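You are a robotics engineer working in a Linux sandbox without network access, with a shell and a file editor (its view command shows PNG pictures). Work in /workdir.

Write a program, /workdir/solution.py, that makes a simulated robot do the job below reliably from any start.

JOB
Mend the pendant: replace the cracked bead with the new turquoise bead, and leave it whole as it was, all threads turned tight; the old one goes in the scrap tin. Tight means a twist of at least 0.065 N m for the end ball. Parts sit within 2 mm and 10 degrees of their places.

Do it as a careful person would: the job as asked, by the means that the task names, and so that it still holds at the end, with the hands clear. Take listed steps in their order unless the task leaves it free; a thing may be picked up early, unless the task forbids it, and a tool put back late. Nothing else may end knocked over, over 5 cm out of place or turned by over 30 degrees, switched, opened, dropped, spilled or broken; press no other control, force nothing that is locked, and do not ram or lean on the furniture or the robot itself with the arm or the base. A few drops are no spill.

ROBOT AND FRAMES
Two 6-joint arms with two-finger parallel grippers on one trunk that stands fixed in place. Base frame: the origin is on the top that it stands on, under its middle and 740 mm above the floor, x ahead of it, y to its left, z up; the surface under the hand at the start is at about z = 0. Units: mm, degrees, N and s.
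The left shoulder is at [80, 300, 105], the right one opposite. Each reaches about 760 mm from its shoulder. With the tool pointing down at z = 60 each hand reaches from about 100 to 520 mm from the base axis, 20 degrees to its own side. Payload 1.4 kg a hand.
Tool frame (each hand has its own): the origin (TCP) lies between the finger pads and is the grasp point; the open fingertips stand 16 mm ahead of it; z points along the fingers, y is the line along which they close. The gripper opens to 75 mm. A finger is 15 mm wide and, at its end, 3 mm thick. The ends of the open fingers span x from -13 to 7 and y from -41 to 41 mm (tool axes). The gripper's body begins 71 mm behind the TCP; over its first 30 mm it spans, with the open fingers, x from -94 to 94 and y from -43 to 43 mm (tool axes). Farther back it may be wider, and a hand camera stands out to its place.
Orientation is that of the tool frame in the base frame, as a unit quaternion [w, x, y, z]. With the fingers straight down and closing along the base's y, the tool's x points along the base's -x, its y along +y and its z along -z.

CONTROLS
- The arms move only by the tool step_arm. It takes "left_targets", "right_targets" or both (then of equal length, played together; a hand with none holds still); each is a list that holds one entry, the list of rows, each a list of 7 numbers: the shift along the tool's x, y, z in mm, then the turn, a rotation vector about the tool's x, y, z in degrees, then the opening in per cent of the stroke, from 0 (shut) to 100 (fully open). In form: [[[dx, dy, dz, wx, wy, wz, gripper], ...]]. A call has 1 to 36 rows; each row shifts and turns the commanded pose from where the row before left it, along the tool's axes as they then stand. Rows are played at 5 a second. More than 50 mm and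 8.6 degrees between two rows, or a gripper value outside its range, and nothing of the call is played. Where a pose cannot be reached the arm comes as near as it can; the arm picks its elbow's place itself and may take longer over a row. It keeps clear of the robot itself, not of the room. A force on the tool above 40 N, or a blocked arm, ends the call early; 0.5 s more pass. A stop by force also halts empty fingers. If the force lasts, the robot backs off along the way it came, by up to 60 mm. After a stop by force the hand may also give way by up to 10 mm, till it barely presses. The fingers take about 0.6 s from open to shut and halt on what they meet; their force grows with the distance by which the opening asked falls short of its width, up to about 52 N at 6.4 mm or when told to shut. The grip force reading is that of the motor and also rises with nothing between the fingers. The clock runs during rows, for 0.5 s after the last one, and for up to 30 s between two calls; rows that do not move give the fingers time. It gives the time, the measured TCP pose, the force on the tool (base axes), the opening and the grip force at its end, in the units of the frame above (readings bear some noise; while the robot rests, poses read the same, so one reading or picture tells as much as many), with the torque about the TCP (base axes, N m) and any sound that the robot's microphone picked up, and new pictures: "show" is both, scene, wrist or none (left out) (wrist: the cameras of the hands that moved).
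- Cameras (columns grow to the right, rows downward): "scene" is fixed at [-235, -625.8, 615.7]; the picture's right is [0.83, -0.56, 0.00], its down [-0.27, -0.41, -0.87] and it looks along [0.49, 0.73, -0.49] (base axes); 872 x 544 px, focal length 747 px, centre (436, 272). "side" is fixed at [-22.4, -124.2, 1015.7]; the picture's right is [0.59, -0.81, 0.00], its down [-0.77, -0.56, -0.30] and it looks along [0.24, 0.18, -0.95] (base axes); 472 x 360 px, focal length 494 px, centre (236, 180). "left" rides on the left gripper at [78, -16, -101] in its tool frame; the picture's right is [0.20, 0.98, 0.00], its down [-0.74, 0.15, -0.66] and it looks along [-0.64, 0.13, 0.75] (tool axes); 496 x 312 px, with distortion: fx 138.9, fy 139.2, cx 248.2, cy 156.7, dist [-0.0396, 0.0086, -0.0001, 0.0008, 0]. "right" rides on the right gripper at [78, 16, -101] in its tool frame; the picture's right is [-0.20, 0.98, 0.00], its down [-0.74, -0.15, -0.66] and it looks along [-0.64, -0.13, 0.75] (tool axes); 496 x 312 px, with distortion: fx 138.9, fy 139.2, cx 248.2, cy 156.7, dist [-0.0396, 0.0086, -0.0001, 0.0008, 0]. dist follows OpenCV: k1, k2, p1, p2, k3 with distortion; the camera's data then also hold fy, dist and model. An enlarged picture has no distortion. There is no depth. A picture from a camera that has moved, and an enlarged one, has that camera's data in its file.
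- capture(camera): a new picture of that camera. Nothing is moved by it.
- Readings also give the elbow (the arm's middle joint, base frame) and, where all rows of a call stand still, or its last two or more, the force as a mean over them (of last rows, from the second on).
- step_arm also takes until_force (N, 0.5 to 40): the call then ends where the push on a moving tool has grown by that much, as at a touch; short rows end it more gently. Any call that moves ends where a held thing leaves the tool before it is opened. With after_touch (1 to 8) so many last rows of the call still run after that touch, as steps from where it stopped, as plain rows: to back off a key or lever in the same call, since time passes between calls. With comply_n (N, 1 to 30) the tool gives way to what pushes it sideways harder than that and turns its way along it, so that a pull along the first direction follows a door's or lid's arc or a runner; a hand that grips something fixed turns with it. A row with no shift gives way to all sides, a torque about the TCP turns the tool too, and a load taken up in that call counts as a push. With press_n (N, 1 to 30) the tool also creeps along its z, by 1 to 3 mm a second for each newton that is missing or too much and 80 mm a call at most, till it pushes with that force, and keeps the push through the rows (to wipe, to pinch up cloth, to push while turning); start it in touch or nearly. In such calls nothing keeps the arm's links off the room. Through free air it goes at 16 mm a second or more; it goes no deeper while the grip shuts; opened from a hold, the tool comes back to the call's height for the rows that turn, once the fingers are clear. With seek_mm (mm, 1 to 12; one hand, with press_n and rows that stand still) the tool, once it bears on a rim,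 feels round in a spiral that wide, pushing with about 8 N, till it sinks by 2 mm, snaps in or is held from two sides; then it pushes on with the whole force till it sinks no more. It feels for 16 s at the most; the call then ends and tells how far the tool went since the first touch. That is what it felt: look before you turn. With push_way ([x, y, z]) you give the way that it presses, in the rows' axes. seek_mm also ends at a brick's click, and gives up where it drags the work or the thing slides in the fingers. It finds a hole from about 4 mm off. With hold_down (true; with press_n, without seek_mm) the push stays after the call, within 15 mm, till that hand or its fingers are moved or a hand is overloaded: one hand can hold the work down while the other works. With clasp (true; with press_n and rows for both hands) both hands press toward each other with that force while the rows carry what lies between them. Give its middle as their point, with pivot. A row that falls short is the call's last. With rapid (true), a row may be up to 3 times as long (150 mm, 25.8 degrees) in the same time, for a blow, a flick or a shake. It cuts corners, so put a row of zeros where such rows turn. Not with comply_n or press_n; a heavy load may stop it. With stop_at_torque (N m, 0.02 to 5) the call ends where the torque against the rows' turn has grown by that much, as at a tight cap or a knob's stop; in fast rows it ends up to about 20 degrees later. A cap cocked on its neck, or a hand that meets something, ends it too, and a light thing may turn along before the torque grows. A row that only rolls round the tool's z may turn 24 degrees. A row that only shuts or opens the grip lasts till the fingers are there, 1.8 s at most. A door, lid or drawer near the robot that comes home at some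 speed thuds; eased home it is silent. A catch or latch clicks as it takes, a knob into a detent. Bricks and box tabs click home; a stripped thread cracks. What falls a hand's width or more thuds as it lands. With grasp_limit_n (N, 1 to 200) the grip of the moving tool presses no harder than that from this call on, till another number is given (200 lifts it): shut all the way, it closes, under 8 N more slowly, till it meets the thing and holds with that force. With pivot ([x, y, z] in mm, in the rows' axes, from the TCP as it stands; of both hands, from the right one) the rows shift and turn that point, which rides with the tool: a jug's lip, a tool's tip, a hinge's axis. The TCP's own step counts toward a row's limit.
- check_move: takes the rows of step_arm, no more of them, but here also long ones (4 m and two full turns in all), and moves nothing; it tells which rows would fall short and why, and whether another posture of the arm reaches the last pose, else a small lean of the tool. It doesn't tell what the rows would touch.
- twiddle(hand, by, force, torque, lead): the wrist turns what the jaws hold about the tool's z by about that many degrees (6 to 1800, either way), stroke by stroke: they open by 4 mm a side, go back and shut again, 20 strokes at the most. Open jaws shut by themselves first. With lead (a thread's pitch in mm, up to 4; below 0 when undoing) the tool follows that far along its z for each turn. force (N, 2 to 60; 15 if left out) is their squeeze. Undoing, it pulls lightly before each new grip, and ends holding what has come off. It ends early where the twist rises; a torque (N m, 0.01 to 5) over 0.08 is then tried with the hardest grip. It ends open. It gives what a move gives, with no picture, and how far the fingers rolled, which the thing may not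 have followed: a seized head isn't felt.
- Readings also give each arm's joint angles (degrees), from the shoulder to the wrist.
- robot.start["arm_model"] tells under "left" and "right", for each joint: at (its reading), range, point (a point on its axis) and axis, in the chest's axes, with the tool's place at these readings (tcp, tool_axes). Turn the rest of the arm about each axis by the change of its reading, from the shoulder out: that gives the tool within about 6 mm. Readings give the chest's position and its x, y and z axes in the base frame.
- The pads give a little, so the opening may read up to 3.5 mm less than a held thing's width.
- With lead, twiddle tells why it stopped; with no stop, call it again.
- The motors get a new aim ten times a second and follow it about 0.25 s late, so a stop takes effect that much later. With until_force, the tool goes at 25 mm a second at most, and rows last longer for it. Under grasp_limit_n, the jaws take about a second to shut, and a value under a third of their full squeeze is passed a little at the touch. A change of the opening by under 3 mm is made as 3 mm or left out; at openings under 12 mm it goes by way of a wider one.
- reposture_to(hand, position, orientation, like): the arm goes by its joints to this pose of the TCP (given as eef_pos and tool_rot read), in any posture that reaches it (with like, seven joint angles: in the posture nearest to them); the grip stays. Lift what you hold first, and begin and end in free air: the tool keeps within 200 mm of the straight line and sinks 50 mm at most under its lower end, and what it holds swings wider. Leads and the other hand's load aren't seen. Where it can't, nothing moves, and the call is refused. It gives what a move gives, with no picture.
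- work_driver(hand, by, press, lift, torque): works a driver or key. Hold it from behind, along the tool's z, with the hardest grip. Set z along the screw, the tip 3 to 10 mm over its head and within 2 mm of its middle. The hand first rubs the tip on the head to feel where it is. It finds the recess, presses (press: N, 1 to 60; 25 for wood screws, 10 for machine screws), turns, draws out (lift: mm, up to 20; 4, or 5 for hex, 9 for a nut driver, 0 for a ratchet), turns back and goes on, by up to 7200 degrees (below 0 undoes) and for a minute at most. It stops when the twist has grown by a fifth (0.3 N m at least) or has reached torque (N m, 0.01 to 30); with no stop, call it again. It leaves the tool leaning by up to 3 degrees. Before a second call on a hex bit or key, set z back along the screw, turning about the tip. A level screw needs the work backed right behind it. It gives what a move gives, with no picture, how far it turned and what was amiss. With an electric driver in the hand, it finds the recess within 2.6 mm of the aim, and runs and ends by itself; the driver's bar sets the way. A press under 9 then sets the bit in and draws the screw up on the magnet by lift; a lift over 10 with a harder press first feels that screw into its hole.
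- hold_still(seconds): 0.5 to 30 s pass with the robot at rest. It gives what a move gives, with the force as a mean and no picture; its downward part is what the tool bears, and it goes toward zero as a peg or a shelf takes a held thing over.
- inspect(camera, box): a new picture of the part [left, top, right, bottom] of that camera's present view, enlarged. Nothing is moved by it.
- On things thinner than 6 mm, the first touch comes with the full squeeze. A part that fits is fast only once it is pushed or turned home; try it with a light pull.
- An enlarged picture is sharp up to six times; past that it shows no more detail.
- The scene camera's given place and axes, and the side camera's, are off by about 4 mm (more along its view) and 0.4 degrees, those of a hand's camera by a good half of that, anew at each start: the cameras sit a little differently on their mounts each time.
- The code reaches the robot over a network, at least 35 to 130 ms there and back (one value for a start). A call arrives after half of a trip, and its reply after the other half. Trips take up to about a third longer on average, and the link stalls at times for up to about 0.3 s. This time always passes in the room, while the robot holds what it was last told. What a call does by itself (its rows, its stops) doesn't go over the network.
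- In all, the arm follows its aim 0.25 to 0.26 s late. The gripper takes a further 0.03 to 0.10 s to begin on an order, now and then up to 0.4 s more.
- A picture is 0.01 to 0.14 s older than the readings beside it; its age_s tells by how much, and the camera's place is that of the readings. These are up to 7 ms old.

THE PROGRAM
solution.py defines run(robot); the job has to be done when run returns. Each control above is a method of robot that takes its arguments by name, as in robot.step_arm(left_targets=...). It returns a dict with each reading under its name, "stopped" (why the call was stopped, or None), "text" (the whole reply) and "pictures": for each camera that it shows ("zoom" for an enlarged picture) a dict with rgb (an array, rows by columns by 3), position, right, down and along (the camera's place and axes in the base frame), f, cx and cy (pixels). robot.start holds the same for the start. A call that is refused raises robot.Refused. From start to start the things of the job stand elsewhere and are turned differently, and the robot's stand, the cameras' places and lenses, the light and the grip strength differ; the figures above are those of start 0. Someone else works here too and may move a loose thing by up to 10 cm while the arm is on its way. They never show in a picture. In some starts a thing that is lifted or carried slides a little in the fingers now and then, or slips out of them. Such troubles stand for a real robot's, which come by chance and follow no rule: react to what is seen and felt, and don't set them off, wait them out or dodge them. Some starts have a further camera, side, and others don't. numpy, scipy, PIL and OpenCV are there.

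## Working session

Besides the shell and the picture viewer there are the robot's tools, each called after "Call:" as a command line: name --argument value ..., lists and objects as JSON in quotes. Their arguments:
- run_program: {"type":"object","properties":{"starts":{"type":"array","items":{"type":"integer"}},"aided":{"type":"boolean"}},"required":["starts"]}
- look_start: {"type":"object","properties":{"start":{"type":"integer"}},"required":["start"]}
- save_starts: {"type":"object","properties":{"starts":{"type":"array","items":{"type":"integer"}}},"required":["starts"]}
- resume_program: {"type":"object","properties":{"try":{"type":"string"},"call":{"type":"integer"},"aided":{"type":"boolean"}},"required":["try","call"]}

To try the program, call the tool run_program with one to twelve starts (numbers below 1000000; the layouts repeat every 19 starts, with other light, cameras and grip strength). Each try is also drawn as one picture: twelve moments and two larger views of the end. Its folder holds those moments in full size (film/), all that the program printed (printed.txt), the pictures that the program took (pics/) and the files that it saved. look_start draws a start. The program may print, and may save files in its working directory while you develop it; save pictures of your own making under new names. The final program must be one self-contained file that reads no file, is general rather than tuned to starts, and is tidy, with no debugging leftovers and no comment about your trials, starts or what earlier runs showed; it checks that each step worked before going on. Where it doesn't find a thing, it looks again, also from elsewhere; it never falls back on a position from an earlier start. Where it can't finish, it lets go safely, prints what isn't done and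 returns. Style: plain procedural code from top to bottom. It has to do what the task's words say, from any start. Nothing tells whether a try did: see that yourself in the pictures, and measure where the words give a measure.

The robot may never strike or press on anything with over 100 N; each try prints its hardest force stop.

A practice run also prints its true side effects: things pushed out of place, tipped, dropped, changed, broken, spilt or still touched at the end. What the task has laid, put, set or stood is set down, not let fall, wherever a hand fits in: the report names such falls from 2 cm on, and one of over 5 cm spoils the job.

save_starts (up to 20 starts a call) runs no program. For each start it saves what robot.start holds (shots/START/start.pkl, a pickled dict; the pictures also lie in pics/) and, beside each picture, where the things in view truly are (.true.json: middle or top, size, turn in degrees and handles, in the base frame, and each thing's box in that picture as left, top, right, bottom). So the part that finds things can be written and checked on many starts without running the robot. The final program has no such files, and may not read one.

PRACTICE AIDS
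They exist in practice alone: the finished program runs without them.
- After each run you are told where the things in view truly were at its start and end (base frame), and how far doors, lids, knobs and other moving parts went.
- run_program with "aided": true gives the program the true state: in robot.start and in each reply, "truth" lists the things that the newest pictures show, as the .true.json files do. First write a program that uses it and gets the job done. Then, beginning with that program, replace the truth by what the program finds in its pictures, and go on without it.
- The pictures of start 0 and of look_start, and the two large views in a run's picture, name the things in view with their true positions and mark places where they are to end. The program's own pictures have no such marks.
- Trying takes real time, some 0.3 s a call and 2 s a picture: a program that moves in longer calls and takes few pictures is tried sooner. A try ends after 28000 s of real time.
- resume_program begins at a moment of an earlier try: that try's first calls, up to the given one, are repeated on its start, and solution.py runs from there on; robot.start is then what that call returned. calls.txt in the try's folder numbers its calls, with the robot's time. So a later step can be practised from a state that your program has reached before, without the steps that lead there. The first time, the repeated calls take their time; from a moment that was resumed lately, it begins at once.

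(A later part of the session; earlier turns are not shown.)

Call:
run_program --starts '[42,61,44,63,41,46,33,34,35,36,37,38]' --aided true

```text
start 42: the program ran to its end; ended at 1062 s after 837 calls; force stops 0; side effects: none; picture: runs/035_start42/film.png
truly, at the start (base frame, mm): pendant clamp middle [435.0, 160.0, 63.0], turned 141.0 degrees; onyx bead middle [435.0, 160.0, 66.0], turned 141.0 degrees; spacer bead middle [435.0, 160.0, 79.0], turned 141.0 degrees; turquoise bead middle [582.0, 50.0, 16.0], turned -84.0 degrees; amber bead middle [435.0, 160.0, 112.0], turned 141.0 degrees; end ball middle [435.0, 160.0, 126.0], turned 141.0 degrees; cracked bead middle [435.0, 160.0, 94.0], turned 141.0 degrees; scrap tin top [292.0, 59.0, 4.0], turned 152.0 degrees; leaflet middle [345.0, -162.0, 133.0], turned -177.0 degrees; scrap tin middle [292.0, 59.0, 9.0], turned 152.0 degrees; bead tray middle [587.0, 48.0, 7.0], turned -171.0 degrees
truly, at the end (base frame, mm): pendant clamp middle [435.0, 160.0, 63.0], turned 141.0 degrees; onyx bead middle [435.0, 160.0, 65.0], turned 140.0 degrees; spacer bead middle [435.0, 160.0, 79.0], turned 139.0 degrees; turquoise bead middle [435.0, 159.0, 94.0], turned -74.0 degrees; amber bead middle [435.0, 159.0, 112.0], turned 139.0 degrees; end ball middle [435.0, 160.0, 126.0], turned 77.0 degrees; cracked bead middle [295.0, 61.0, 14.0], turned 130.0 degrees; scrap tin top [292.0, 59.0, 4.0], turned 152.0 degrees; leaflet middle [345.0, -162.0, 133.0], turned -177.0 degrees; scrap tin middle [292.0, 59.0, 9.0], turned 152.0 degrees; bead tray middle [587.0, 48.0, 7.0], turned -171.0 degrees
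pin turquoise bead [0, 0, 0] [-3.87  0.26 -0.47]
FAKE end ball [346.08 208.05   6.3 ] [275.52 224.21   6.3 ]
Setback: the end ball isn't where it was
601.4 27.9 [274.62 223.96  50.23] end b(348, 209, 6)y121t0
pin end ball [0, 0, 0] [ 0.47 -0.46  2.9 ]
The pendant is mended; the twist read at the end ball was 0.12 N m.

start 61: the program ran to its end; ended at 1246 s after 960 calls; force stops 0; side effects: none; picture: runs/035_start61/film.png
truly, at the start (base frame, mm): pendant clamp middle [435.0, 160.0, 63.0], turned 141.0 degrees; onyx bead middle [435.0, 160.0, 66.0], turned 141.0 degrees; spacer bead middle [435.0, 160.0, 79.0], turned 141.0 degrees; turquoise bead middle [582.0, 50.0, 16.0], turned -84.0 degrees; amber bead middle [435.0, 160.0, 112.0], turned 141.0 degrees; end ball middle [435.0, 160.0, 126.0], turned 141.0 degrees; cracked bead middle [435.0, 160.0, 94.0], turned 141.0 degrees; scrap tin top [292.0, 59.0, 4.0], turned 152.0 degrees; leaflet middle [345.0, -162.0, 133.0], turned -177.0 degrees; scrap tin middle [292.0, 59.0, 9.0], turned 152.0 degrees; bead tray middle [587.0, 48.0, 7.0], turned -171.0 degrees
truly, at the end (base frame, mm): pendant clamp middle [435.0, 160.0, 63.0], turned 141.0 degrees; onyx bead middle [435.0, 160.0, 65.0], turned 140.0 degrees; spacer bead middle [435.0, 160.0, 79.0], turned 139.0 degrees; turquoise bead middle [435.0, 160.0, 94.0], turned -74.0 degrees; amber bead middle [435.0, 160.0, 112.0], turned 138.0 degrees; end ball middle [435.0, 160.0, 126.0], turned 80.0 degrees; cracked bead middle [291.0, 58.0, 14.0], turned 129.0 degrees; scrap tin top [288.0, 54.0, 4.0], turned 152.0 degrees; scrap tin middle [288.0, 54.0, 9.0], turned 152.0 degrees; bead tray middle [587.0, 48.0,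 7.0], turned -171.0 degrees; leaflet middle [345.0, -162.0, 133.0], turned -177.0 degrees
56   0.  ] 0.58 None
part end ball [475.5  362.43   0.  ] 0.52 None
part end ball [499.13 361.68   0.  ] 0.51 None
part end ball [238.12 363.12   0.  ] 0.6 None
part end ball [275.25 362.75   0.  ] 0.57 None
part end ball [227.62 363.5    0.  ] 0.56 None
part end ball [382.75 173.     0.  ] 0.6 None
part end ball [369.62 360.88   0.  ] 0.62 None
part end ball [331.75 360.5    0.  ] 0.61 None
part end ball [ 36.5  203.75   0.  ] 0.56 None
part end ball [ 82.62 209.38   0.  ] 0.51 None
part end ball [260.   362.75   0.  ] 0.54 None
part end ball [209.62 -65.88   0.  ] 0.44 None
part end ball [263.62 -61.75   0.  ] 0.4 None
part end ball [396.75 186.12   0.  ] 0.5 None
part end ball [438.62 107.     0.  ] 0.48 None
part end ball [486.62 -51.62   0.  ] 0.47 None
part end ball [381.62 156.5    0.  ] 0.55 None
part end ball [561.25 105.5    0.  ] 0.48 None
part end ball [151.62 -68.88   0.  ] 0.45 None
part end ball [132.12 -68.5    0.  ] 0.4 None
part end ball [252.12 -63.25   0.  ] 0.52 None
part end ball [300.88 -59.5    0.  ] 0.44 None
part end ball [ 280. -240.    0.] -inf False
part end ball [ 280. -240.    0.] -inf False
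part end ball [310.12 -63.25   0.  ] 0.42 None
part end ball [363.38 -59.12   0.  ] 0.41 None
part end ball [ 550.38 -192.62    0.  ] -1.0 False
part end ball [ 550.38 -180.62    0.  ] -1.0 False
part end ball [482.88 -54.25   0.  ] 0.43 None
part end ball [518.12 -51.25   0.  ] 0.43 None
part end ball [ 119.75 -167.12    0.  ] 0.42 None
part end ball [ 118.25 -138.25    0.  ] 0.39 None
part end ball [ -29.5  -282.62    0.  ] 0.38 None
part end ball [ 117.12 -380.5     0.  ] 0.36 None
Setback: the end ball is nowhere to be seen
757.5 37.1 [100.91 -60.35 169.94] end b(351, 224, 6)y116t0
part end ball [276.75 363.56   0.  ] 0.53 None
part end ball [225.75 363.93   0.  ] 0.49 None
part end ball [317.25 322.68   0.  ] 0.46 None
part end ball [436.13 368.06   0.  ] 0.52 None
part end ball [449.25 368.06   0.  ] 0.52 None
part end ball [501.38 435.93   0.  ] 0.62 None
part end ball [501.75 419.81   0.  ] 0.59 None
part end ball [412.13 206.06   0.  ] 0.62 None
part end ball [439.13 363.18   0.  ] 0.52 None
part end ball [496.5  362.43   0.  ] 0.52 None
part end ball [231.38 361.62   0.  ] 0.64 None
part end ball [266.62 361.25   0.  ] 0.59 None
part end ball [159.75 362.75   0.  ] 0.6 None
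part end ball [186.75 363.12   0.  ] 0.6 None
pin end ball [0, 0, 0] [ 0.38 -0.3   2.47]
The pendant is mended; the twist read at the end ball was 0.14 N m.

start 44: the program ran to its end; ended at 1092 s after 853 calls; force stops 0; side effects: none; picture: runs/035_start44/film.png
truly, at the start (base frame, mm): pendant clamp middle [129.0, -28.0, 63.0], turned -63.0 degrees; onyx bead middle [129.0, -28.0, 66.0], turned -63.0 degrees; spacer bead middle [129.0, -28.0, 79.0], turned -63.0 degrees; turquoise bead middle [319.0, 138.0, 10.0], turned -6.0 degrees; amber bead middle [129.0, -28.0, 112.0], turned -63.0 degrees; end ball middle [129.0, -28.0, 126.0], turned -63.0 degrees; cracked bead middle [129.0, -28.0, 94.0], turned -63.0 degrees; scrap tin top [223.0, -186.0, 4.0], turned -60.0 degrees; scrap tin middle [223.0, -186.0, 9.0], turned -60.0 degrees; bead tray middle [226.0, 129.0, 7.0], turned -99.0 degrees; leaflet middle [460.0, -73.0, 133.0], turned -91.0 degrees
truly, at the end (base frame, mm): pendant clamp middle [129.0, -28.0, 63.0], turned -63.0 degrees; onyx bead middle [129.0, -28.0, 65.0], turned -64.0 degrees; spacer bead middle [129.0, -28.0, 79.0], turned -65.0 degrees; turquoise bead middle [129.0, -28.0, 94.0], turned 70.0 degrees; amber bead middle [128.0, -28.0, 112.0], turned -23.0 degrees; end ball middle [129.0, -28.0, 126.0], turned -89.0 degrees; cracked bead middle [221.0, -190.0, 14.0], turned -105.0 degrees; scrap tin top [223.0, -187.0, 4.0], turned -60.0 degrees; scrap tin middle [223.0, -187.0, 9.0], turned -60.0 degrees; bead tray middle [226.0, 129.0, 7.0], turned -99.0 degrees; leaflet middle [460.0, -73.0, 133.0], turned -91.0 degrees
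Setback: the amber bead isn't where it was
529.4 32.2 [227.2  -78.92  49.05] amber(160, -117, 8)y-63t0
part amber bead [ 168.39 -116.13    0.  ] 0.43 [ 168.41 -114.85    1.54]
pin amber bead [0, 0, 0] [-1.88  1.36  0.09]
FAKE end ball [227.1  -21.86   0.74] [222.55 -97.26   0.74]
Setback: the end ball isn't where it was
639.1 28.0 [222.78 -96.48  46.33] end b(222, -25, 6)y-140t0
part end ball [128.55 -78.01   0.  ] 0.47 None
part end ball [184.8  -50.26   0.  ] 0.47 None
part end ball [ 58.42 -25.13   0.  ] 0.57 None
part end ball [ 91.05 -12.01   0.  ] 0.52 None
pin end ball [0, 0, 0] [ 0.74 -0.16  2.63]
The pendant is mended; the twist read at the end ball was 0.13 N m.

start 63: the program ran to its end; ended at 1090 s after 838 calls; force stops 0; side effects: none; picture: runs/035_start63/film.png
truly, at the start (base frame, mm): pendant clamp middle [129.0, -28.0, 63.0], turned -63.0 degrees; onyx bead middle [129.0, -28.0, 66.0], turned -63.0 degrees; spacer bead middle [129.0, -28.0, 79.0], turned -63.0 degrees; turquoise bead middle [319.0, 138.0, 10.0], turned -6.0 degrees; amber bead middle [129.0, -28.0, 112.0], turned -63.0 degrees; end ball middle [129.0, -28.0, 126.0], turned -63.0 degrees; cracked bead middle [129.0, -28.0, 94.0], turned -63.0 degrees; scrap tin top [223.0, -186.0, 4.0], turned -60.0 degrees; scrap tin middle [223.0, -186.0, 9.0], turned -60.0 degrees; bead tray middle [226.0, 129.0, 7.0], turned -99.0 degrees; leaflet middle [460.0, -73.0, 133.0], turned -91.0 degrees
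truly, at the end (base frame, mm): pendant clamp middle [129.0, -28.0, 63.0], turned -63.0 degrees; onyx bead middle [129.0, -28.0, 65.0], turned -64.0 degrees; spacer bead middle [129.0, -28.0, 79.0], turned -65.0 degrees; turquoise bead middle [129.0, -28.0, 94.0], turned 71.0 degrees; amber bead middle [129.0, -28.0, 112.0], turned -73.0 degrees; end ball middle [129.0, -28.0, 126.0], turned -94.0 degrees; cracked bead middle [222.0, -188.0, 14.0], turned -108.0 degrees; scrap tin top [223.0, -187.0, 4.0], turned -61.0 degrees; scrap tin middle [223.0, -187.0, 9.0], turned -61.0 degrees; bead tray middle [226.0, 129.0, 7.0], turned -99.0 degrees; leaflet middle [460.0, -73.0, 133.0], turned -91.0 degrees
FAKE amber bead [226.35 -80.21   6.25] [ 304.34 -100.48    6.25]
Setback: the amber bead isn't where it was
527.0 33.0 [ 302.17 -100.69   50.53] amber(222, -81, 8)y-61t0
part amber bead [229.09 -82.73   0.  ] 0.53 [229.03 -77.87  -2.62]
pin amber bead [0, 0, 0] [-1.37  0.24 -0.74]
FAKE end ball [228.05 -18.82   3.23] [291.91 -12.53   3.23]
Setback: the end ball isn't where it was
624.8 28.2 [291.42 -13.44  49.33] end b(225, -21, 6)y-142t0
Setback: the end ball isn't where it was
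640.5 29.6 [230.91 -19.23  54.24] end b(215, -87, 6)y-142t0
pin end ball [0, 0, 0] [ 1.01 -0.28  2.37]
The pendant is mended; the twist read at the end ball was 0.14 N m.

start 41: the program ran to its end; ended at 1141 s after 830 calls; force stops 0; side effects: none; picture: runs/035_start41/film.png
truly, at the start (base frame, mm): pendant clamp middle [173.0, -44.0, 63.0], turned -88.0 degrees; onyx bead middle [173.0, -44.0, 66.0], turned -88.0 degrees; spacer bead middle [173.0, -44.0, 79.0], turned -88.0 degrees; turquoise bead middle [188.0, 163.0, 16.0], turned -21.0 degrees; amber bead middle [173.0, -44.0, 112.0], turned -88.0 degrees; end ball middle [173.0, -44.0, 126.0], turned -88.0 degrees; cracked bead middle [173.0, -44.0, 94.0], turned -88.0 degrees; scrap tin top [200.0, -163.0, 4.0], turned -97.0 degrees; scrap tin middle [200.0, -163.0, 9.0], turned -97.0 degrees; bead tray middle [216.0, 143.0, 7.0], turned -94.0 degrees; leaflet middle [411.0, 15.0, 133.0], turned -89.0 degrees
truly, at the end (base frame, mm): pendant clamp middle [173.0, -44.0, 63.0], turned -89.0 degrees; onyx bead middle [173.0, -44.0, 65.0], turned -89.0 degrees; spacer bead middle [173.0, -44.0, 79.0], turned -90.0 degrees; turquoise bead middle [173.0, -44.0, 94.0], turned 71.0 degrees; amber bead middle [173.0, -44.0, 112.0], turned -91.0 degrees; end ball middle [173.0, -44.0, 126.0], turned -147.0 degrees; cracked bead middle [199.0, -165.0, 14.0], turned -163.0 degrees; scrap tin top [200.0, -161.0, 4.0], turned -97.0 degrees; scrap tin middle [200.0, -161.0, 9.0], turned -97.0 degrees; leaflet middle [411.0, 15.0, 133.0], turned -89.0 degrees; bead tray middle [216.0, 143.0, 7.0], turned -94.0 degrees
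pin turquoise bead [0, 0, 0] [-0.52  0.23 -1.26]
FAKE end ball [243.57  25.7    3.77] [250.45 -31.83   3.77]
Setback: the end ball isn't where it was
664.7 27.7 [251.33 -31.44  51.62] end b(240, 22, 6)y-155t0
pin end ball [0, 0, 0] [0.92 0.14 2.02]
The pendant is mended; the twist read at the end ball was 0.14 N m.

start 46: the program ran to its end; ended at 1106 s after 834 calls; force stops 0; side effects: none; picture: runs/035_start46/film.png
truly, at the start (base frame, mm): pendant clamp middle [172.0, -25.0, 63.0], turned -103.0 degrees; onyx bead middle [172.0, -25.0, 66.0], turned -103.0 degrees; spacer bead middle [172.0, -25.0, 79.0], turned -103.0 degrees; turquoise bead middle [172.0, 136.0, 16.0], turned -179.0 degrees; amber bead middle [172.0, -25.0, 112.0], turned -103.0 degrees; end ball middle [172.0, -25.0, 126.0], turned -103.0 degrees; cracked bead middle [172.0, -25.0, 94.0], turned -103.0 degrees; scrap tin top [207.0, -170.0, 4.0], turned -118.0 degrees; scrap tin middle [207.0, -170.0, 9.0], turned -118.0 degrees; bead tray middle [214.0, 131.0, 7.0], turned -94.0 degrees; leaflet middle [440.0, 7.0, 133.0], turned -100.0 degrees
truly, at the end (base frame, mm): pendant clamp middle [171.0, -24.0, 63.0], turned -104.0 degrees; onyx bead middle [171.0, -24.0, 65.0], turned -105.0 degrees; spacer bead middle [171.0, -24.0, 79.0], turned -106.0 degrees; turquoise bead middle [171.0, -24.0, 94.0], turned -112.0 degrees; amber bead middle [171.0, -24.0, 112.0], turned -114.0 degrees; end ball middle [171.0, -24.0, 126.0], turned -138.0 degrees; cracked bead middle [204.0, -174.0, 14.0], turned -116.0 degrees; scrap tin top [207.0, -170.0, 4.0], turned -118.0 degrees; scrap tin middle [207.0, -170.0, 9.0], turned -118.0 degrees; bead tray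 middle [213.0, 132.0, 7.0], turned -94.0 degrees; leaflet middle [440.0, 7.0, 133.0], turned -100.0 degrees
hold cracked bead None [ 0.71  0.01 10.93] was [0.07 0.08 6.93] size 10.93 y 10.99 20.9
FAKE turquoise bead [174.14 138.62  15.5 ] [227.63 105.73  15.5 ]
Setback: the turquoise bead isn't where it was
461.0 36.9 [225.91 105.23  49.49] turqu(172, 136, 16)y-179t0
FAKE amber bead [241.67 -93.26   5.43] [148.84 -96.82   5.43]
Setback: the amber bead isn't where it was
558.4 33.1 [ 152.45 -100.97   50.  ] amber(242, -92, 8)y-115t0
part amber bead [244.59 -91.45   0.  ] 0.41 [249.79 -90.66   2.2 ]
FAKE end ball [256.67 -36.97  -0.44] [292.33  31.05  -0.44]
Setback: the end ball isn't where it was
646.3 27.4 [293.05  31.73  49.4 ] end b(256, -37, 6)y174t0
pin end ball [0, 0, 0] [-0.12  0.79  2.37]
The pendant is mended; the twist read at the end ball was 0.12 N m.

start 33: the program ran to its end; ended at 1025 s after 779 calls; force stops 0; side effects: none; picture: runs/035_start33/film.png
truly, at the start (base frame, mm): pendant clamp middle [119.0, 118.0, 63.0], turned -71.0 degrees; onyx bead middle [119.0, 118.0, 66.0], turned -71.0 degrees; spacer bead middle [119.0, 118.0, 79.0], turned -71.0 degrees; turquoise bead middle [229.0, 318.0, 16.0], turned -109.0 degrees; amber bead middle [119.0, 118.0, 112.0], turned -71.0 degrees; end ball middle [119.0, 118.0, 126.0], turned -71.0 degrees; cracked bead middle [119.0, 118.0, 94.0], turned -71.0 degrees; scrap tin top [300.0, -5.0, 4.0], turned -58.0 degrees; bead tray middle [270.0, 296.0, 7.0], turned -96.0 degrees; leaflet middle [486.0, 2.0, 133.0], turned -92.0 degrees; scrap tin middle [300.0, -5.0, 9.0], turned -58.0 degrees
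truly, at the end (base frame, mm): pendant clamp middle [119.0, 118.0, 63.0], turned -71.0 degrees; onyx bead middle [119.0, 118.0, 65.0], turned -72.0 degrees; spacer bead middle [119.0, 118.0, 79.0], turned -73.0 degrees; turquoise bead middle [119.0, 118.0, 94.0], turned -178.0 degrees; amber bead middle [119.0, 118.0, 112.0], turned -88.0 degrees; end ball middle [119.0, 118.0, 126.0], turned -110.0 degrees; cracked bead middle [299.0, -5.0, 14.0], turned -59.0 degrees; scrap tin top [300.0, -5.0, 4.0], turned -58.0 degrees; bead tray middle [270.0, 296.0, 7.0], turned -96.0 degrees; leaflet middle [486.0, 2.0, 133.0], turned -92.0 degrees; scrap tin middle [300.0, -5.0, 9.0], turned -58.0 degrees
FAKE end ball [226.12  80.89   2.14] [172.37   9.25   2.14]
Setback: the end ball isn't where it was
576.2 28.1 [171.14   6.77  50.62] end b(222, 83, 6)y-128t0
part end ball [187.87 -40.12   0.  ] 0.55 None
part end ball [ 95.62 100.13   0.  ] 0.55 [ 98.1  101.45  -9.72]
Setback: the end ball is out of reach
590.1 27.7 [165.58  29.35 171.87] end b(222, 83, 6)y-128t0
pin end ball [0, 0, 0] [0.47 0.36 2.88]
The pendant is mended; the twist read at the end ball was 0.14 N m.

start 34: the program ran to its end; ended at 1382 s after 1028 calls; force stops 0; side effects: none; picture: runs/035_start34/film.png
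truly, at the start (base frame, mm): pendant clamp middle [131.0, 69.0, 63.0], turned -64.0 degrees; onyx bead middle [131.0, 69.0, 66.0], turned -64.0 degrees; spacer bead middle [131.0, 69.0, 79.0], turned -64.0 degrees; turquoise bead middle [238.0, 322.0, 16.0], turned -5.0 degrees; amber bead middle [131.0, 69.0, 112.0], turned -64.0 degrees; end ball middle [131.0, 69.0, 126.0], turned -64.0 degrees; cracked bead middle [131.0, 69.0, 94.0], turned -64.0 degrees; scrap tin top [264.0, -9.0, 4.0], turned -73.0 degrees; bead tray middle [239.0, 277.0, 7.0], turned -104.0 degrees; leaflet middle [480.0, 51.0, 133.0], turned -85.0 degrees; scrap tin middle [264.0, -9.0, 9.0], turned -73.0 degrees
truly, at the end (base frame, mm): pendant clamp middle [131.0, 69.0, 63.0], turned -65.0 degrees; onyx bead middle [131.0, 69.0, 65.0], turned -70.0 degrees; spacer bead middle [131.0, 69.0, 79.0], turned -77.0 degrees; turquoise bead middle [131.0, 69.0, 94.0], turned -10.0 degrees; amber bead middle [131.0, 69.0, 112.0], turned 111.0 degrees; end ball middle [131.0, 69.0, 126.0], turned -118.0 degrees; cracked bead middle [268.0, -6.0, 14.0], turned -61.0 degrees; scrap tin top [264.0, -9.0, 4.0], turned -73.0 degrees; bead tray middle [239.0, 277.0, 7.0], turned -104.0 degrees; scrap tin middle [264.0, -9.0, 9.0], turned -73.0 degrees; leaflet middle [480.0, 51.0, 133.0], turned -85.0 degrees
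FAKE end ball [212.05  94.54   2.53] [183.6  154.98   2.53]
Setback: the end ball isn't where it was
574.4 28.9 [184.15 154.08  48.51] end b(223, 93, 6)y-116t0
part end ball [76.1  95.85  0.  ] 0.53 None
part end ball [ 72.73 206.85   0.  ] 0.52 None
part end ball [43.1  16.73  0.  ] 0.53 None
part end ball [187.1  342.98   0.  ] 0.5 None
part end ball [212.23  96.6    0.  ] 0.6 [214.16  83.   -17.77]
pin end ball [1.4, 0, 0] [ 0.66 -0.53  0.44]
pin end ball [-1.4, 0, 0] [-1.87 -1.9   5.2 ]
pin end ball [0, 1.2, 0] [-1.14  1.04  4.93]
pin end ball [0, -1.2, 0] [-0.39 -3.48  5.04]
Setback: the end ball doesn't go onto the pin
924.5 12.9 [128.16  74.52 147.17] end b(138, 75, 137)y-27t0
pin end ball [0, 0, 0] [-0.38 -0.22  3.04]
The pendant is mended; the twist read at the end ball was 0.12 N m.

start 35: the program ran to its end; ended at 1093 s after 795 calls; force stops 0; side effects: none; picture: runs/035_start35/film.png
truly, at the start (base frame, mm): pendant clamp middle [219.0, 51.0, 63.0], turned -94.0 degrees; onyx bead middle [219.0, 51.0, 66.0], turned -94.0 degrees; spacer bead middle [219.0, 51.0, 79.0], turned -94.0 degrees; turquoise bead middle [288.0, 163.0, 16.0], turned -134.0 degrees; amber bead middle [219.0, 51.0, 112.0], turned -94.0 degrees; end ball middle [219.0, 51.0, 126.0], turned -94.0 degrees; cracked bead middle [219.0, 51.0, 94.0], turned -94.0 degrees; scrap tin top [267.0, -67.0, 4.0], turned -86.0 degrees; bead tray middle [276.0, 198.0, 7.0], turned -96.0 degrees; scrap tin middle [267.0, -67.0, 9.0], turned -86.0 degrees; leaflet middle [503.0, 6.0, 133.0], turned -103.0 degrees
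truly, at the end (base frame, mm): pendant clamp middle [218.0, 51.0, 63.0], turned -94.0 degrees; onyx bead middle [218.0, 51.0, 65.0], turned -95.0 degrees; spacer bead middle [218.0, 51.0, 79.0], turned -96.0 degrees; turquoise bead middle [219.0, 51.0, 94.0], turned -164.0 degrees; amber bead middle [219.0, 51.0, 112.0], turned -98.0 degrees; end ball middle [218.0, 51.0, 126.0], turned -143.0 degrees; cracked bead middle [265.0, -63.0, 14.0], turned -120.0 degrees; scrap tin top [267.0, -67.0, 4.0], turned -86.0 degrees; bead tray middle [275.0, 198.0, 7.0], turned -96.0 degrees; scrap tin middle [267.0, -67.0, 9.0], turned -86.0 degrees; leaflet middle [503.0, 6.0, 133.0], turned -103.0 degrees
FAKE end ball [317.42  63.6    3.22] [370.68 137.75   3.22]
Setback: the end ball isn't where it was
623.9 28.2 [369.51 138.16  49.5 ] end b(313, 64, 6)y-177t0
pin end ball [0, 0, 0] [-0.03 -0.51  3.38]
The pendant is mended; the twist read at the end ball was 0.13 N m.

start 36: the program ran to its end; ended at 1072 s after 815 calls; force stops 0; side effects: none; picture: runs/035_start36/film.png
truly, at the start (base frame, mm): pendant clamp middle [131.0, 76.0, 63.0], turned -83.0 degrees; onyx bead middle [131.0, 76.0, 66.0], turned -83.0 degrees; spacer bead middle [131.0, 76.0, 79.0], turned -83.0 degrees; turquoise bead middle [238.0, 279.0, 16.0], turned -142.0 degrees; amber bead middle [131.0, 76.0, 112.0], turned -83.0 degrees; end ball middle [131.0, 76.0, 126.0], turned -83.0 degrees; cracked bead middle [131.0, 76.0, 94.0], turned -83.0 degrees; scrap tin top [276.0, -17.0, 4.0], turned 72.0 degrees; bead tray middle [269.0, 250.0, 7.0], turned -89.0 degrees; leaflet middle [505.0, -12.0, 133.0], turned -106.0 degrees; scrap tin middle [276.0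, -17.0, 9.0], turned 72.0 degrees
truly, at the end (base frame, mm): pendant clamp middle [131.0, 76.0, 63.0], turned -83.0 degrees; onyx bead middle [131.0, 76.0, 65.0], turned -84.0 degrees; spacer bead middle [131.0, 76.0, 79.0], turned -85.0 degrees; turquoise bead middle [131.0, 76.0, 94.0], turned 144.0 degrees; amber bead middle [131.0, 76.0, 112.0], turned -77.0 degrees; end ball middle [131.0, 76.0, 126.0], turned -115.0 degrees; cracked bead middle [275.0, -16.0, 14.0], turned -26.0 degrees; scrap tin top [276.0, -17.0, 4.0], turned 72.0 degrees; bead tray middle [269.0, 250.0, 7.0], turned -89.0 degrees; scrap tin middle [276.0, -17.0, 9.0], turned 72.0 degrees; leaflet middle [505.0, -12.0, 133.0], turned -106.0 degrees
FAKE turquoise bead [232.22 285.18  15.5 ] [275.3  230.44  15.5 ]
Setback: the turquoise bead isn't where it was
458.2 36.3 [274.63 227.58  58.5 ] turqu(238, 279, 16)y-142t0
FAKE amber bead [271.98  93.68   5.14] [239.38 151.09   5.14]
Setback: the amber bead isn't where it was
536.0 32.4 [240.08 149.18  49.64] amber(284, 90, 8)y-21t0
part amber bead [273.25  95.34   0.  ] 0.41 [273.84  95.87   8.82]
pin amber bead [0, 0, 0] [-1.09  0.41 -1.33]
FAKE end ball [212.82  96.02   3.85] [269.54  89.53   3.85]
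Setback: the end ball isn't where it was
633.4 27.6 [268.84  87.32  52.31] end b(225, 90, 6)y-120t0
The pendant is mended; the twist read at the end ball was 0.16 N m.

start 37: the program ran to its end; ended at 1063 s after 785 calls; force stops 0; side effects: none; picture: runs/035_start37/film.png
truly, at the start (base frame, mm): pendant clamp middle [212.0, 41.0, 63.0], turned -62.0 degrees; onyx bead middle [212.0, 41.0, 66.0], turned -62.0 degrees; spacer bead middle [212.0, 41.0, 79.0], turned -62.0 degrees; turquoise bead middle [242.0, 146.0, 16.0], turned 72.0 degrees; amber bead middle [212.0, 41.0, 112.0], turned -62.0 degrees; end ball middle [212.0, 41.0, 126.0], turned -62.0 degrees; cracked bead middle [212.0, 41.0, 94.0], turned -62.0 degrees; scrap tin top [257.0, -119.0, 4.0], turned -114.0 degrees; bead tray middle [270.0, 190.0, 7.0], turned -90.0 degrees; leaflet middle [485.0, 76.0, 133.0], turned -101.0 degrees; scrap tin middle [257.0, -119.0, 9.0], turned -114.0 degrees
truly, at the end (base frame, mm): pendant clamp middle [212.0, 41.0, 63.0], turned -63.0 degrees; onyx bead middle [212.0, 41.0, 65.0], turned -63.0 degrees; spacer bead middle [212.0, 41.0, 79.0], turned -64.0 degrees; turquoise bead middle [212.0, 41.0, 94.0], turned 83.0 degrees; amber bead middle [212.0, 41.0, 112.0], turned 98.0 degrees; end ball middle [212.0, 41.0, 126.0], turned -97.0 degrees; cracked bead middle [256.0, -116.0, 14.0], turned -132.0 degrees; scrap tin top [257.0, -119.0, 4.0], turned -114.0 degrees; bead tray middle [270.0, 190.0, 7.0], turned -90.0 degrees; scrap tin middle [257.0, -119.0, 9.0], turned -114.0 degrees; leaflet middle [485.0, 76.0, 133.0], turned -101.0 degrees
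FAKE turquoise bead [251.92 149.65  15.5 ] [306.98 207.96  15.5 ]
Setback: the turquoise bead isn't where it was
448.1 37.0 [306.2  209.01  57.35] turqu(242, 146, 16)y72t0
hold turquoise bead None [-0.29  0.   10.78] was [-0.03  0.    7.34] size 14.48 y 10.78 21.1
FAKE amber bead [167.33 138.83   8.27] [ 98.8  127.26   8.27]
Setback: the amber bead isn't where it was
525.0 33.0 [ 99.32 128.2   50.2 ] amber(157, 137, 8)y-30t0
FAKE end ball [300.94  79.06   3.92] [300.85 -13.3    3.92]
Setback: the end ball isn't where it was
615.9 28.7 [299.53 -14.89  52.19] end b(291, 82, 6)y-129t0
pin end ball [0, 0, 0] [ 0.42 -1.04  2.44]
The pendant is mended; the twist read at the end ball was 0.13 N m.

start 38: the program ran to its end; ended at 1179 s after 855 calls; force stops 0; side effects: none; picture: runs/035_start38/film.png
truly, at the start (base frame, mm): pendant clamp middle [116.0, 39.0, 63.0], turned -113.0 degrees; onyx bead middle [116.0, 39.0, 66.0], turned -113.0 degrees; spacer bead middle [116.0, 39.0, 79.0], turned -113.0 degrees; turquoise bead middle [262.0, 144.0, 16.0], turned 157.0 degrees; amber bead middle [116.0, 39.0, 112.0], turned -113.0 degrees; end ball middle [116.0, 39.0, 126.0], turned -113.0 degrees; cracked bead middle [116.0, 39.0, 94.0], turned -113.0 degrees; scrap tin top [285.0, -114.0, 4.0], turned -109.0 degrees; bead tray middle [255.0, 193.0, 7.0], turned -90.0 degrees; scrap tin middle [285.0, -114.0, 9.0], turned -109.0 degrees; leaflet middle [517.0, -8.0, 133.0], turned -95.0 degrees
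truly, at the end (base frame, mm): pendant clamp middle [116.0, 39.0, 63.0], turned -113.0 degrees; onyx bead middle [116.0, 39.0, 65.0], turned -114.0 degrees; spacer bead middle [116.0, 39.0, 79.0], turned -115.0 degrees; turquoise bead middle [116.0, 39.0, 94.0], turned 8.0 degrees; amber bead middle [116.0, 39.0, 112.0], turned -124.0 degrees; end ball middle [116.0, 39.0, 126.0], turned -159.0 degrees; cracked bead middle [286.0, -112.0, 14.0], turned 8.0 degrees; scrap tin top [285.0, -115.0, 4.0], turned -109.0 degrees; bead tray middle [255.0, 193.0, 7.0], turned -90.0 degrees; scrap tin middle [285.0, -115.0, 9.0], turned -109.0 degrees; leaflet middle [517.0, -8.0, 133.0], turned -95.0 degrees
FAKE turquoise bead [278.91 145.49  15.5 ] [246.01 204.41  15.5 ]
Setback: the turquoise bead isn't where it was
485.3 37.2 [243.79 203.47  58.57] turqu(262, 144, 16)y157t0
pin turquoise bead [0, 0, 0] [-1.79  0.83 -1.19]
FAKE amber bead [214.17   3.75   5.51] [285.51  10.69   5.51]
Setback: the amber bead isn't where it was
620.9 32.5 [283.35   9.41  47.79] amber(201, 6, 8)y-114t0
part amber bead [217.39   6.31   0.  ] 0.59 [218.19   1.29  -1.82]
FAKE end ball [224.69  51.04   1.17] [173.14 105.47   1.17]
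Setback: the end ball isn't where it was
706.5 27.5 [172.77 105.63  45.83] end b(211, 54, 6)y-160t0
pin end ball [0, 0, 0] [0.79 0.38 2.94]
The pendant is mended; the twist read at the end ball was 0.12 N m.
```

```bash
cd /workdir; head -20 runs/035_start61/printed.txt; for r in 029 030 035; do echo $r: $(cat runs/${r}_*/moves.txt | grep -E "^## pin (tur|amb)" | wc -l) tries of $(cat runs/${r}_*/moves.txt | grep -E "^## seat" | wc -l) ball: $(cat runs/${r}_*/moves.txt | grep -E "^## pin end" | wc -l); done; for s in 42 44 63 41 36 38; do echo == $s; grep -E "^## (pin (tur|amb)|hold (tur|amb)|no hold)" runs/035_start$s/moves.txt | tail -n +3 | cut -c1-130; done
```

```text
pin turquoise bead [0, 0, 0] [ 0.63  0.71 -1.3 ]
pin turquoise bead [0, 0, 0] [-3.42 -1.09 -0.48]
pin turquoise bead [1.4, 0, 0] [ 6.31 -0.43  8.68]
FAKE amber bead [319.02 150.59   8.38] [234.89 171.38   8.38]
Setback: the amber bead isn't where it was
565.0 32.8 [231.18 170.91  53.84] amber(323, 150, 8)y118t0
part amber bead [317.14 148.63   0.  ] 0.16 False
part amber bead [308.51 143.     0.  ] -0.0 False
part amber bead [321.26 140.     0.  ] -0.02 False
part amber bead [320.14 159.5    0.  ] -0.08 False
part amber bead [318.26 150.5    0.  ] 0.39 [317.95 152.32  10.89]
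FAKE end ball [346.53 225.19   6.09] [355.38 300.43   6.09]
Setback: the end ball isn't where it was
666.5 28.1 [355.08 301.26  55.29] end b(351, 224, 6)y116t0
part end ball [268.5  363.18   0.  ] 0.54 None
part end ball [318.38 323.43   0.  ] 0.5 None
part end ball [226.88 363.93   0.  ] 0.47 None
part end ball [449.63 367.68   0.  ] 0.53 None
part end ball [466.5  366.93   0.  ] 0.53 None
part end ball [499.88 437.43   0.  ] 0.63 None
029: 17 tries of 16 ball: 8
030: 21 tries of 20 ball: 9
035: 32 tries of 24 ball: 18
== 42
## hold amber bead 112.0 [-0.21  0.1   8.  ] was [-0.28 -0.31  8.  ] size 8.43 y 7.38 17.8
## no hold fit
## hold amber bead None [-0.61 -0.06  8.  ] was [-0.21  0.1   8.  ] size 6.91 y 8.4 17.8
## no hold fit
## no hold fit
## no hold fit
## hold turquoise bead None [-0.98  0.06  9.73] was [ 0.09 -0.43  9.73] size 9.76 y 9.33 21.8
## no hold fit
## hold turquoise bead None [-1.2   0.22  9.73] was [-0.98  0.06  9.73] size 12.14 y 8.32 21.8
## pin turquoise bead [0, 0, 0] [-3.87  0.26 -0.47]
## no hold fit
## hold turquoise bead 134.5 [-4.62  0.94 14.63] was [-1.2   0.22  9.73] size 11.8 y 8.62 21.8
## pin turquoise bead [0, 0, 0] [ 5.34 -0.42  5.97]
## no hold fit
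## hold amber bead None [-0.37  0.    9.68] was [0.25 0.14 9.75] size 7.81 y 9.68 17.8
## no hold fit
## hold amber bead None [-0.9  -0.02 10.1 ] was [-0.37  0.    9.68] size 10.1 y 10.24 17.8
## pin amber bead [0, 0, 0] [ 0.95 -0.14 10.06]
## no hold fit
## no hold fit
== 44
## hold amber bead 112.0 [-0.7   0.01  8.33] was [-0.33 -0.13  8.32] size 7.33 y 8.36 17.5
## no hold fit
## hold amber bead None [-0.79  0.02  8.33] was [-0.7   0.01  8.33] size 7.84 y 8.45 17.5
## no hold fit
## no hold fit
## no hold fit
## hold turquoise bead None [-0.53  0.    8.19] was [ 0.03 -1.96  7.51] size 9.57 y 8.19 21.3
## no hold fit
## hold turquoise bead None [-0.69  0.    8.32] was [-0.53  0.    8.19] size 9.67 y 8.32 21.3
## pin turquoise bead [0, 0, 0] [3.95 0.14 6.89]
## no hold fit
## hold amber bead None [0.88 0.13 8.56] was [ 0.82 -0.4   8.56] size 8.44 y 9.39 17.8
## no hold fit
## hold amber bead None [0.65 0.   9.16] was [0.88 0.13 8.56] size 9.94 y 9.16 17.8
## pin amber bead [0, 0, 0] [-1.88  1.36  0.09]
## no hold fit
## hold amber bead 133.0 [0.74 0.01 9.07] was [0.65 0.   9.16] size 10.54 y 9.13 17.8
## pin amber bead [0, 0, 0] [-0.29  0.04  7.32]
## no hold fit
## no hold fit
== 63
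## hold amber bead 112.0 [ 0.7  -0.04  6.58] was [0.12 0.43 6.58] size 5.69 y 6.31 17.7
## no hold fit
## hold amber bead None [ 0.83 -0.14  6.58] was [ 0.7  -0.04  6.58] size 8.45 y 5.69 17.5
## no hold fit
## no hold fit
## no hold fit
## hold turquoise bead None [-2.06  0.    8.59] was [-1.48  1.24  7.92] size 10.3 y 8.59 21.2
## no hold fit
## hold turquoise bead None [-1.25  0.   10.36] was [-2.06  0.    8.59] size 12.48 y 10.36 21.1
## pin turquoise bead [0, 0, 0] [ 4.3  -0.65  6.26]
## no hold fit
## hold amber bead None [-1.42  0.    7.4 ] was [-0.75 -0.61  7.84] size 6.57 y 7.4 17.9
## no hold fit
## hold amber bead None [ 1.36 -0.02  7.4 ] was [-1.42  0.    7.4 ] size 8.95 y 7.25 17.3
## pin amber bead [0, 0, 0] [-1.37  0.24 -0.74]
## no hold fit
## hold amber bead 133.0 [ 0.88 -0.11  8.13] was [ 1.36 -0.02  7.4 ] size 9.3 y 7.42 17.3
## pin amber bead [0, 0, 0] [ 0.51 -0.27  6.86]
## no hold fit
## no hold fit
== 41
## hold amber bead 112.0 [ 0.59 -0.17  8.51] was [ 0.75 -0.03  8.51] size 9.9 y 7.38 17.8
## no hold fit
## hold amber bead None [ 0.56 -0.14  8.51] was [ 0.59 -0.17  8.51] size 10.03 y 7.58 17.8
## no hold fit
## no hold fit
## no hold fit
## hold turquoise bead None [-0.46  0.   10.39] was [ 0.23 -0.65 10.25] size 10.54 y 10.39 21.4
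## no hold fit
## hold turquoise bead None [-0.37 -0.18 10.39] was [-0.46  0.   10.39] size 12.91 y 9.16 21.4
## pin turquoise bead [0, 0, 0] [-0.52  0.23 -1.26]
## no hold fit
## hold turquoise bead 134.5 [-1.37 -0.13 11.64] was [-0.37 -0.18 10.39] size 10.36 y 10.75 21.4
## pin turquoise bead [0, 0, 0] [-0.36 -0.58  8.66]
## no hold fit
## hold amber bead None [-0.64  0.15  7.2 ] was [-0.51  0.63  7.18] size 7.2 y 8.23 17.8
## no hold fit
## hold amber bead None [-1.23  0.    8.04] was [-0.64  0.15  7.2 ] size 12.11 y 8.04 17.8
## pin amber bead [0, 0, 0] [0.13 0.09 8.  ]
## no hold fit
## no hold fit
== 36
## hold amber bead 112.0 [-0.55  0.21  8.02] was [-0.28  0.08  8.02] size 7.96 y 6.67 17.7
## no hold fit
## hold amber bead None [-0.47  0.26  8.02] was [-0.55  0.21  8.02] size 8.18 y 6.36 17.7
## no hold fit
## no hold fit
## no hold fit
## hold turquoise bead None [-0.68  0.    7.82] was [-0.36 -0.58  7.49] size 8.62 y 7.82 21.4
## no hold fit
## hold turquoise bead None [-1.08  0.    8.2 ] was [-0.68  0.    7.82] size 10.38 y 8.2 21.4
## pin turquoise bead [0, 0, 0] [ 1.07 -0.1   8.55]
## no hold fit
## hold amber bead None [-2.01  0.    6.4 ] was [-2.56 -1.33  6.6 ] size 5.22 y 6.4 17.5
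## no hold fit
## hold amber bead None [-2.    0.04  6.4 ] was [-2.01  0.    6.4 ] size 9.36 y 6.14 17.5
## pin amber bead [0, 0, 0] [-1.09  0.41 -1.33]
## no hold fit
## hold amber bead 133.0 [-2.89  0.22  7.71] was [-2.    0.04  6.4 ] size 8.68 y 6.29 17.5
## pin amber bead [0, 0, 0] [ 0.34 -0.36  6.77]
## no hold fit
## no hold fit
== 38
## hold amber bead 112.0 [0.59 0.09 8.89] was [0.33 0.14 8.89] size 10.4 y 8.35 17.2
## no hold fit
## hold amber bead None [0.54 0.07 8.89] was [0.59 0.09 8.89] size 11.32 y 8.48 17.2
## no hold fit
## no hold fit
## no hold fit
## hold turquoise bead None [0.45 0.   7.91] was [0.21 0.33 7.32] size 9.07 y 7.91 21.5
## no hold fit
## hold turquoise bead None [0.25 0.05 7.91] was [0.45 0.   7.91] size 10.17 y 7.59 21.5
## pin turquoise bead [0, 0, 0] [-1.79  0.83 -1.19]
## no hold fit
## hold turquoise bead 134.5 [-1.07  0.37  9.76] was [0.25 0.05 7.91] size 10.3 y 7.52 21.5
## pin turquoise bead [0, 0, 0] [1.08 0.96 8.24]
## no hold fit
## hold amber bead None [-0.33  0.    7.6 ] was [-0.69 -0.25  7.56] size 8.82 y 7.6 17.5
## no hold fit
## hold amber bead None [-0.6   0.05  7.6 ] was [-0.33  0.    7.6 ] size 11.04 y 7.29 17.5
## pin amber bead [0, 0, 0] [ 0.34 -0.05  9.48]
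## no hold fit
## no hold fit
```

```bash
cd /workdir && sed -n '/^## take end ball/,/Setback\|^## 924/p' runs/035_start34/moves.txt | grep -E "^##|ballfit" | cut -c1-150 | head -60; grep -h "^## by size" runs/035*/moves.txt | awk '{$1=$2=$3="";print}' | sort | cut -c1-50 | paste - - 
```

```text
## take end ball 15.0 0.0 16.37 [211.25  95.52   4.56]
   ballfit 58 m0.96 t0.08 s0.57 n56 held
## no hold fit
## hold end ball None [-0.24  0.11 10.63] was [-0.34  0.18 10.63] size 10.84 y 9.95 12.9
   ballfit 60 m0.78 t0.43 s0.80 n67 held
## no hold fit
## hold end ball None [ 5.53  0.35 10.63] was [-0.24  0.11 10.63] size 24.85 y 8.37 12.9
## settled 6 [ 0.17 -0.1  -0.57] vain [-0.95 -2.2   7.  ]
## pin end ball [0, 0, 0] [-0.27 -2.84  5.18]
## settled 21 [ 0.02  0.02 -0.17] vain [ 2.89  3.07 -0.29]
## pin end ball [0, 0, 0] [-0.46 -2.85  5.32]
## settled 8 [ 0.31 -0.27 -0.42] vain [2.21 1.04 3.96]
## pin end ball [1.4, 0, 0] [ 0.66 -0.53  0.44]
   ballfit 64 m0.74 t0.42 s0.83 n74 held
## no hold fit
## hold end ball 130.7 [ 7.52 -0.8  10.14] was [ 5.53  0.35 10.63] size 9.66 y 15.61 12.9
## settled 6 [ 0.16  0.39 -0.  ] vain [-0.53 -1.98 -0.13]
## pin end ball [-1.4, 0, 0] [-1.87 -1.9   5.2 ]
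## settled 11 [ 0.23  0.49 -0.61] vain [ 1.71 -0.26  3.99]
## pin end ball [0, 1.2, 0] [-1.14  1.04  4.93]
## settled 5 [ 0.18 -0.3  -0.19] vain [0.67 1.68 0.6 ]
## pin end ball [0, -1.2, 0] [-0.39 -3.48  5.04]
## 924.5 12.9 [128.16  74.52 147.17] end b(138, 75, 137)y-27t0
## take end ball 0.0 0.0 11.66 [215.54  88.94   3.99]
   ballfit 74 m0.87 t0.05 s0.43 n54 held
## no hold fit
## hold end ball None [-1.64  0.1   9.49] was [-1.07  0.38  9.49] size 9.92 y 8.84 12.9
   ballfit 76 m0.94 t0.52 s0.71 n49 held
## no hold fit
## hold end ball None [-2.52  0.2   9.49] was [-1.64  0.1   9.49] size 17.95 y 8.24 12.6
## settled 8 [ 0.37  0.09 -0.44] vain [2.14 0.18 1.87]
## pin end ball [0, 0, 0] [-0.38 -0.22  3.04]
## settled 0 [-0.03  0.34 -0.04] vain [-0.38 -0.51  0.17]
## screw [ 0.    0.01  0.03  0.02  0.01  0.01  0.02  0.04 -0.02  0.01  0.01  0.02 -0.02  0.04  0.02 -0.01 -0.03  0.02  0.02  0.   -0.01  0.    0.03 -0
## settled 2 [ 0.22  0.19 -0.12] vain [ 0.21 -1.32  0.29]
## screw [ 0.05  0.03  0.03  0.03  0.02  0.03  0.01  0.03  0.04 -0.01  0.01 -0.01 -0.02  0.02  0.05  0.04  0.01  0.01  0.05  0.02  0.03  0.01  0.06  0
## settled 0 [-0.51  0.68 -0.65] vain [ 0.57 -1.18  0.76]
## screw [ 0.    0.01 -0.02  0.03  0.    0.05 -0.01  0.    0.03  0.03 -0.05 -0.01  0.   -0.01  0.01  0.    0.04 -0.02  0.01  0.    0.05  0.04  0.    0
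## settled 4 [-0.59 -0.03 -1.05] vain [2.14 0.61 2.37]
## screw [ 0.01 -0.01  0.01 -0.01  0.04 -0.03  0.03  0.03  0.05  0.    0.04  0.02  0.02  0.    0.01  0.04  0.05  0.02  0.    0.06  0.02  0.01  0.06  0
## settled 0 [-0.02  0.6  -0.34] vain [-0.73 -0.46  0.05]
## screw [-0.05 -0.01  0.01  0.02  0.04 -0.01  0.03  0.01  0.04  0.05  0.02  0.02  0.06  0.02  0.04  0.08  0.03  0.05  0.05  0.03  0.04  0.03  0.02  0
## settled 1 [ 0.11 -0.4  -0.06] vain [-0.11  0.41  0.06]
## screw [ 0.02  0.02 -0.01  0.03  0.02 -0.01  0.04  0.02  0.02  0.01  0.02  0.02  0.02  0.    0.04  0.05  0.04 -0.02  0.01 -0.01  0.03  0.02  0.    0
## settled 3 [ 0.05  0.26 -0.79] vain [-1.43 -0.84  1.01]
## tight 18 [0.07 0.11 0.08 0.06 0.05 0.1  0.09 0.13 0.12 0.26] 34.2 penda(131, 69, 63)y-65t0 end b(131, 69, 126)y-109t0
## settled 0 [-0.63 -0.35  0.41] vain [ 1.63 -0.61 -0.05]
## tight 6 [0.13 0.07 0.07 0.1  0.17 0.16] 35.2 penda(131, 69, 63)y-65t0 end b(131, 69, 126)y-118t0
   amber bead [ 0.04 -0.1 0.17]	   amber bead [ 0.65 -0.94 -1.74]
   amber bead [ 0.84 -0.65 -1.61]	   amber bead [ 0.87 -0.6 -1.61]
   amber bead [ 0.9 0.58 -1.37]	   amber bead [-0.57 -0.74 1.42]
   amber bead [-0.62 -0.96 1.71]	   amber bead [-0.71 -0.17 1.14]
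   amber bead [-0.71 -1.95 -3.17]	   amber bead [-1.09 0.16 1.56]
   amber bead [-1.26 0.82 1.94]	   amber bead [0.04 0.03 0.07]
   end ball [ 0.1 0.19 -0.29]	   end ball [ 0.11 0.18 -0.28]
   end ball [ 0.12 -0.12 -0.24]	   end ball [ 0.14 -0.16 -0.32]
   end ball [ 0.16 0.47 -0.73]	   end ball [ 0.27 -0.19 -0.48]
   end ball [ 0.31 -0.32 -0.66]	   end ball [ 0.47 0.43 -0.93]
   end ball [-0. -0. 0.]	   end ball [-0.25 -0.21 0.51]
   end ball [-0.33 0.29 0.63]	   end ball [-0.42 0.6 1.06]
   end ball [-0.52 0.43 1.01]	   turquoise bead [ 0.06 0. -0.1 ]
   turquoise bead [ 0.09 -1.69 -2.5 ]	   turquoise bead [ 0.34 2.25 -2.21]
   turquoise bead [ 0.36 -0.34 -0.73]	   turquoise bead [ 0.8 -0.14 -0.52]
   turquoise bead [ 1. -0.18 -0.61]	   turquoise bead [ 1.37 -0.47 -2.15]
   turquoise bead [ 3.27 -1.5 -1.66]	   turquoise bead [ 3.3 -1.56 -1.77]
   turquoise bead [-0.01 0. 0.01]	   turquoise bead [-0.18 0.28 0.49]
   turquoise bead [-0.39 -0.07 0.68]	
```

```bash
cd /workdir && cat > hm.py <<'EOF'
import sys,cv2,numpy as np
fs=[f'runs/{a.split(":")[0]}/fit{int(n):03d}.png' for a in sys.argv[2:] for n in a.split(':')[1].split(',')]
ims=[cv2.imread(f) for f in fs]; c=int(sys.argv[1])
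while len(ims)%c: ims.append(ims[0]*0)
cv2.imwrite('tmp/a.png',np.vstack([np.hstack(ims[i:i+c]) for i in range(0,len(ims),c)]))
EOF
python hm.py 3 035_start34:58,60,64,76 035_start38:33,34,35,36,37
```

```text
(no output)
```

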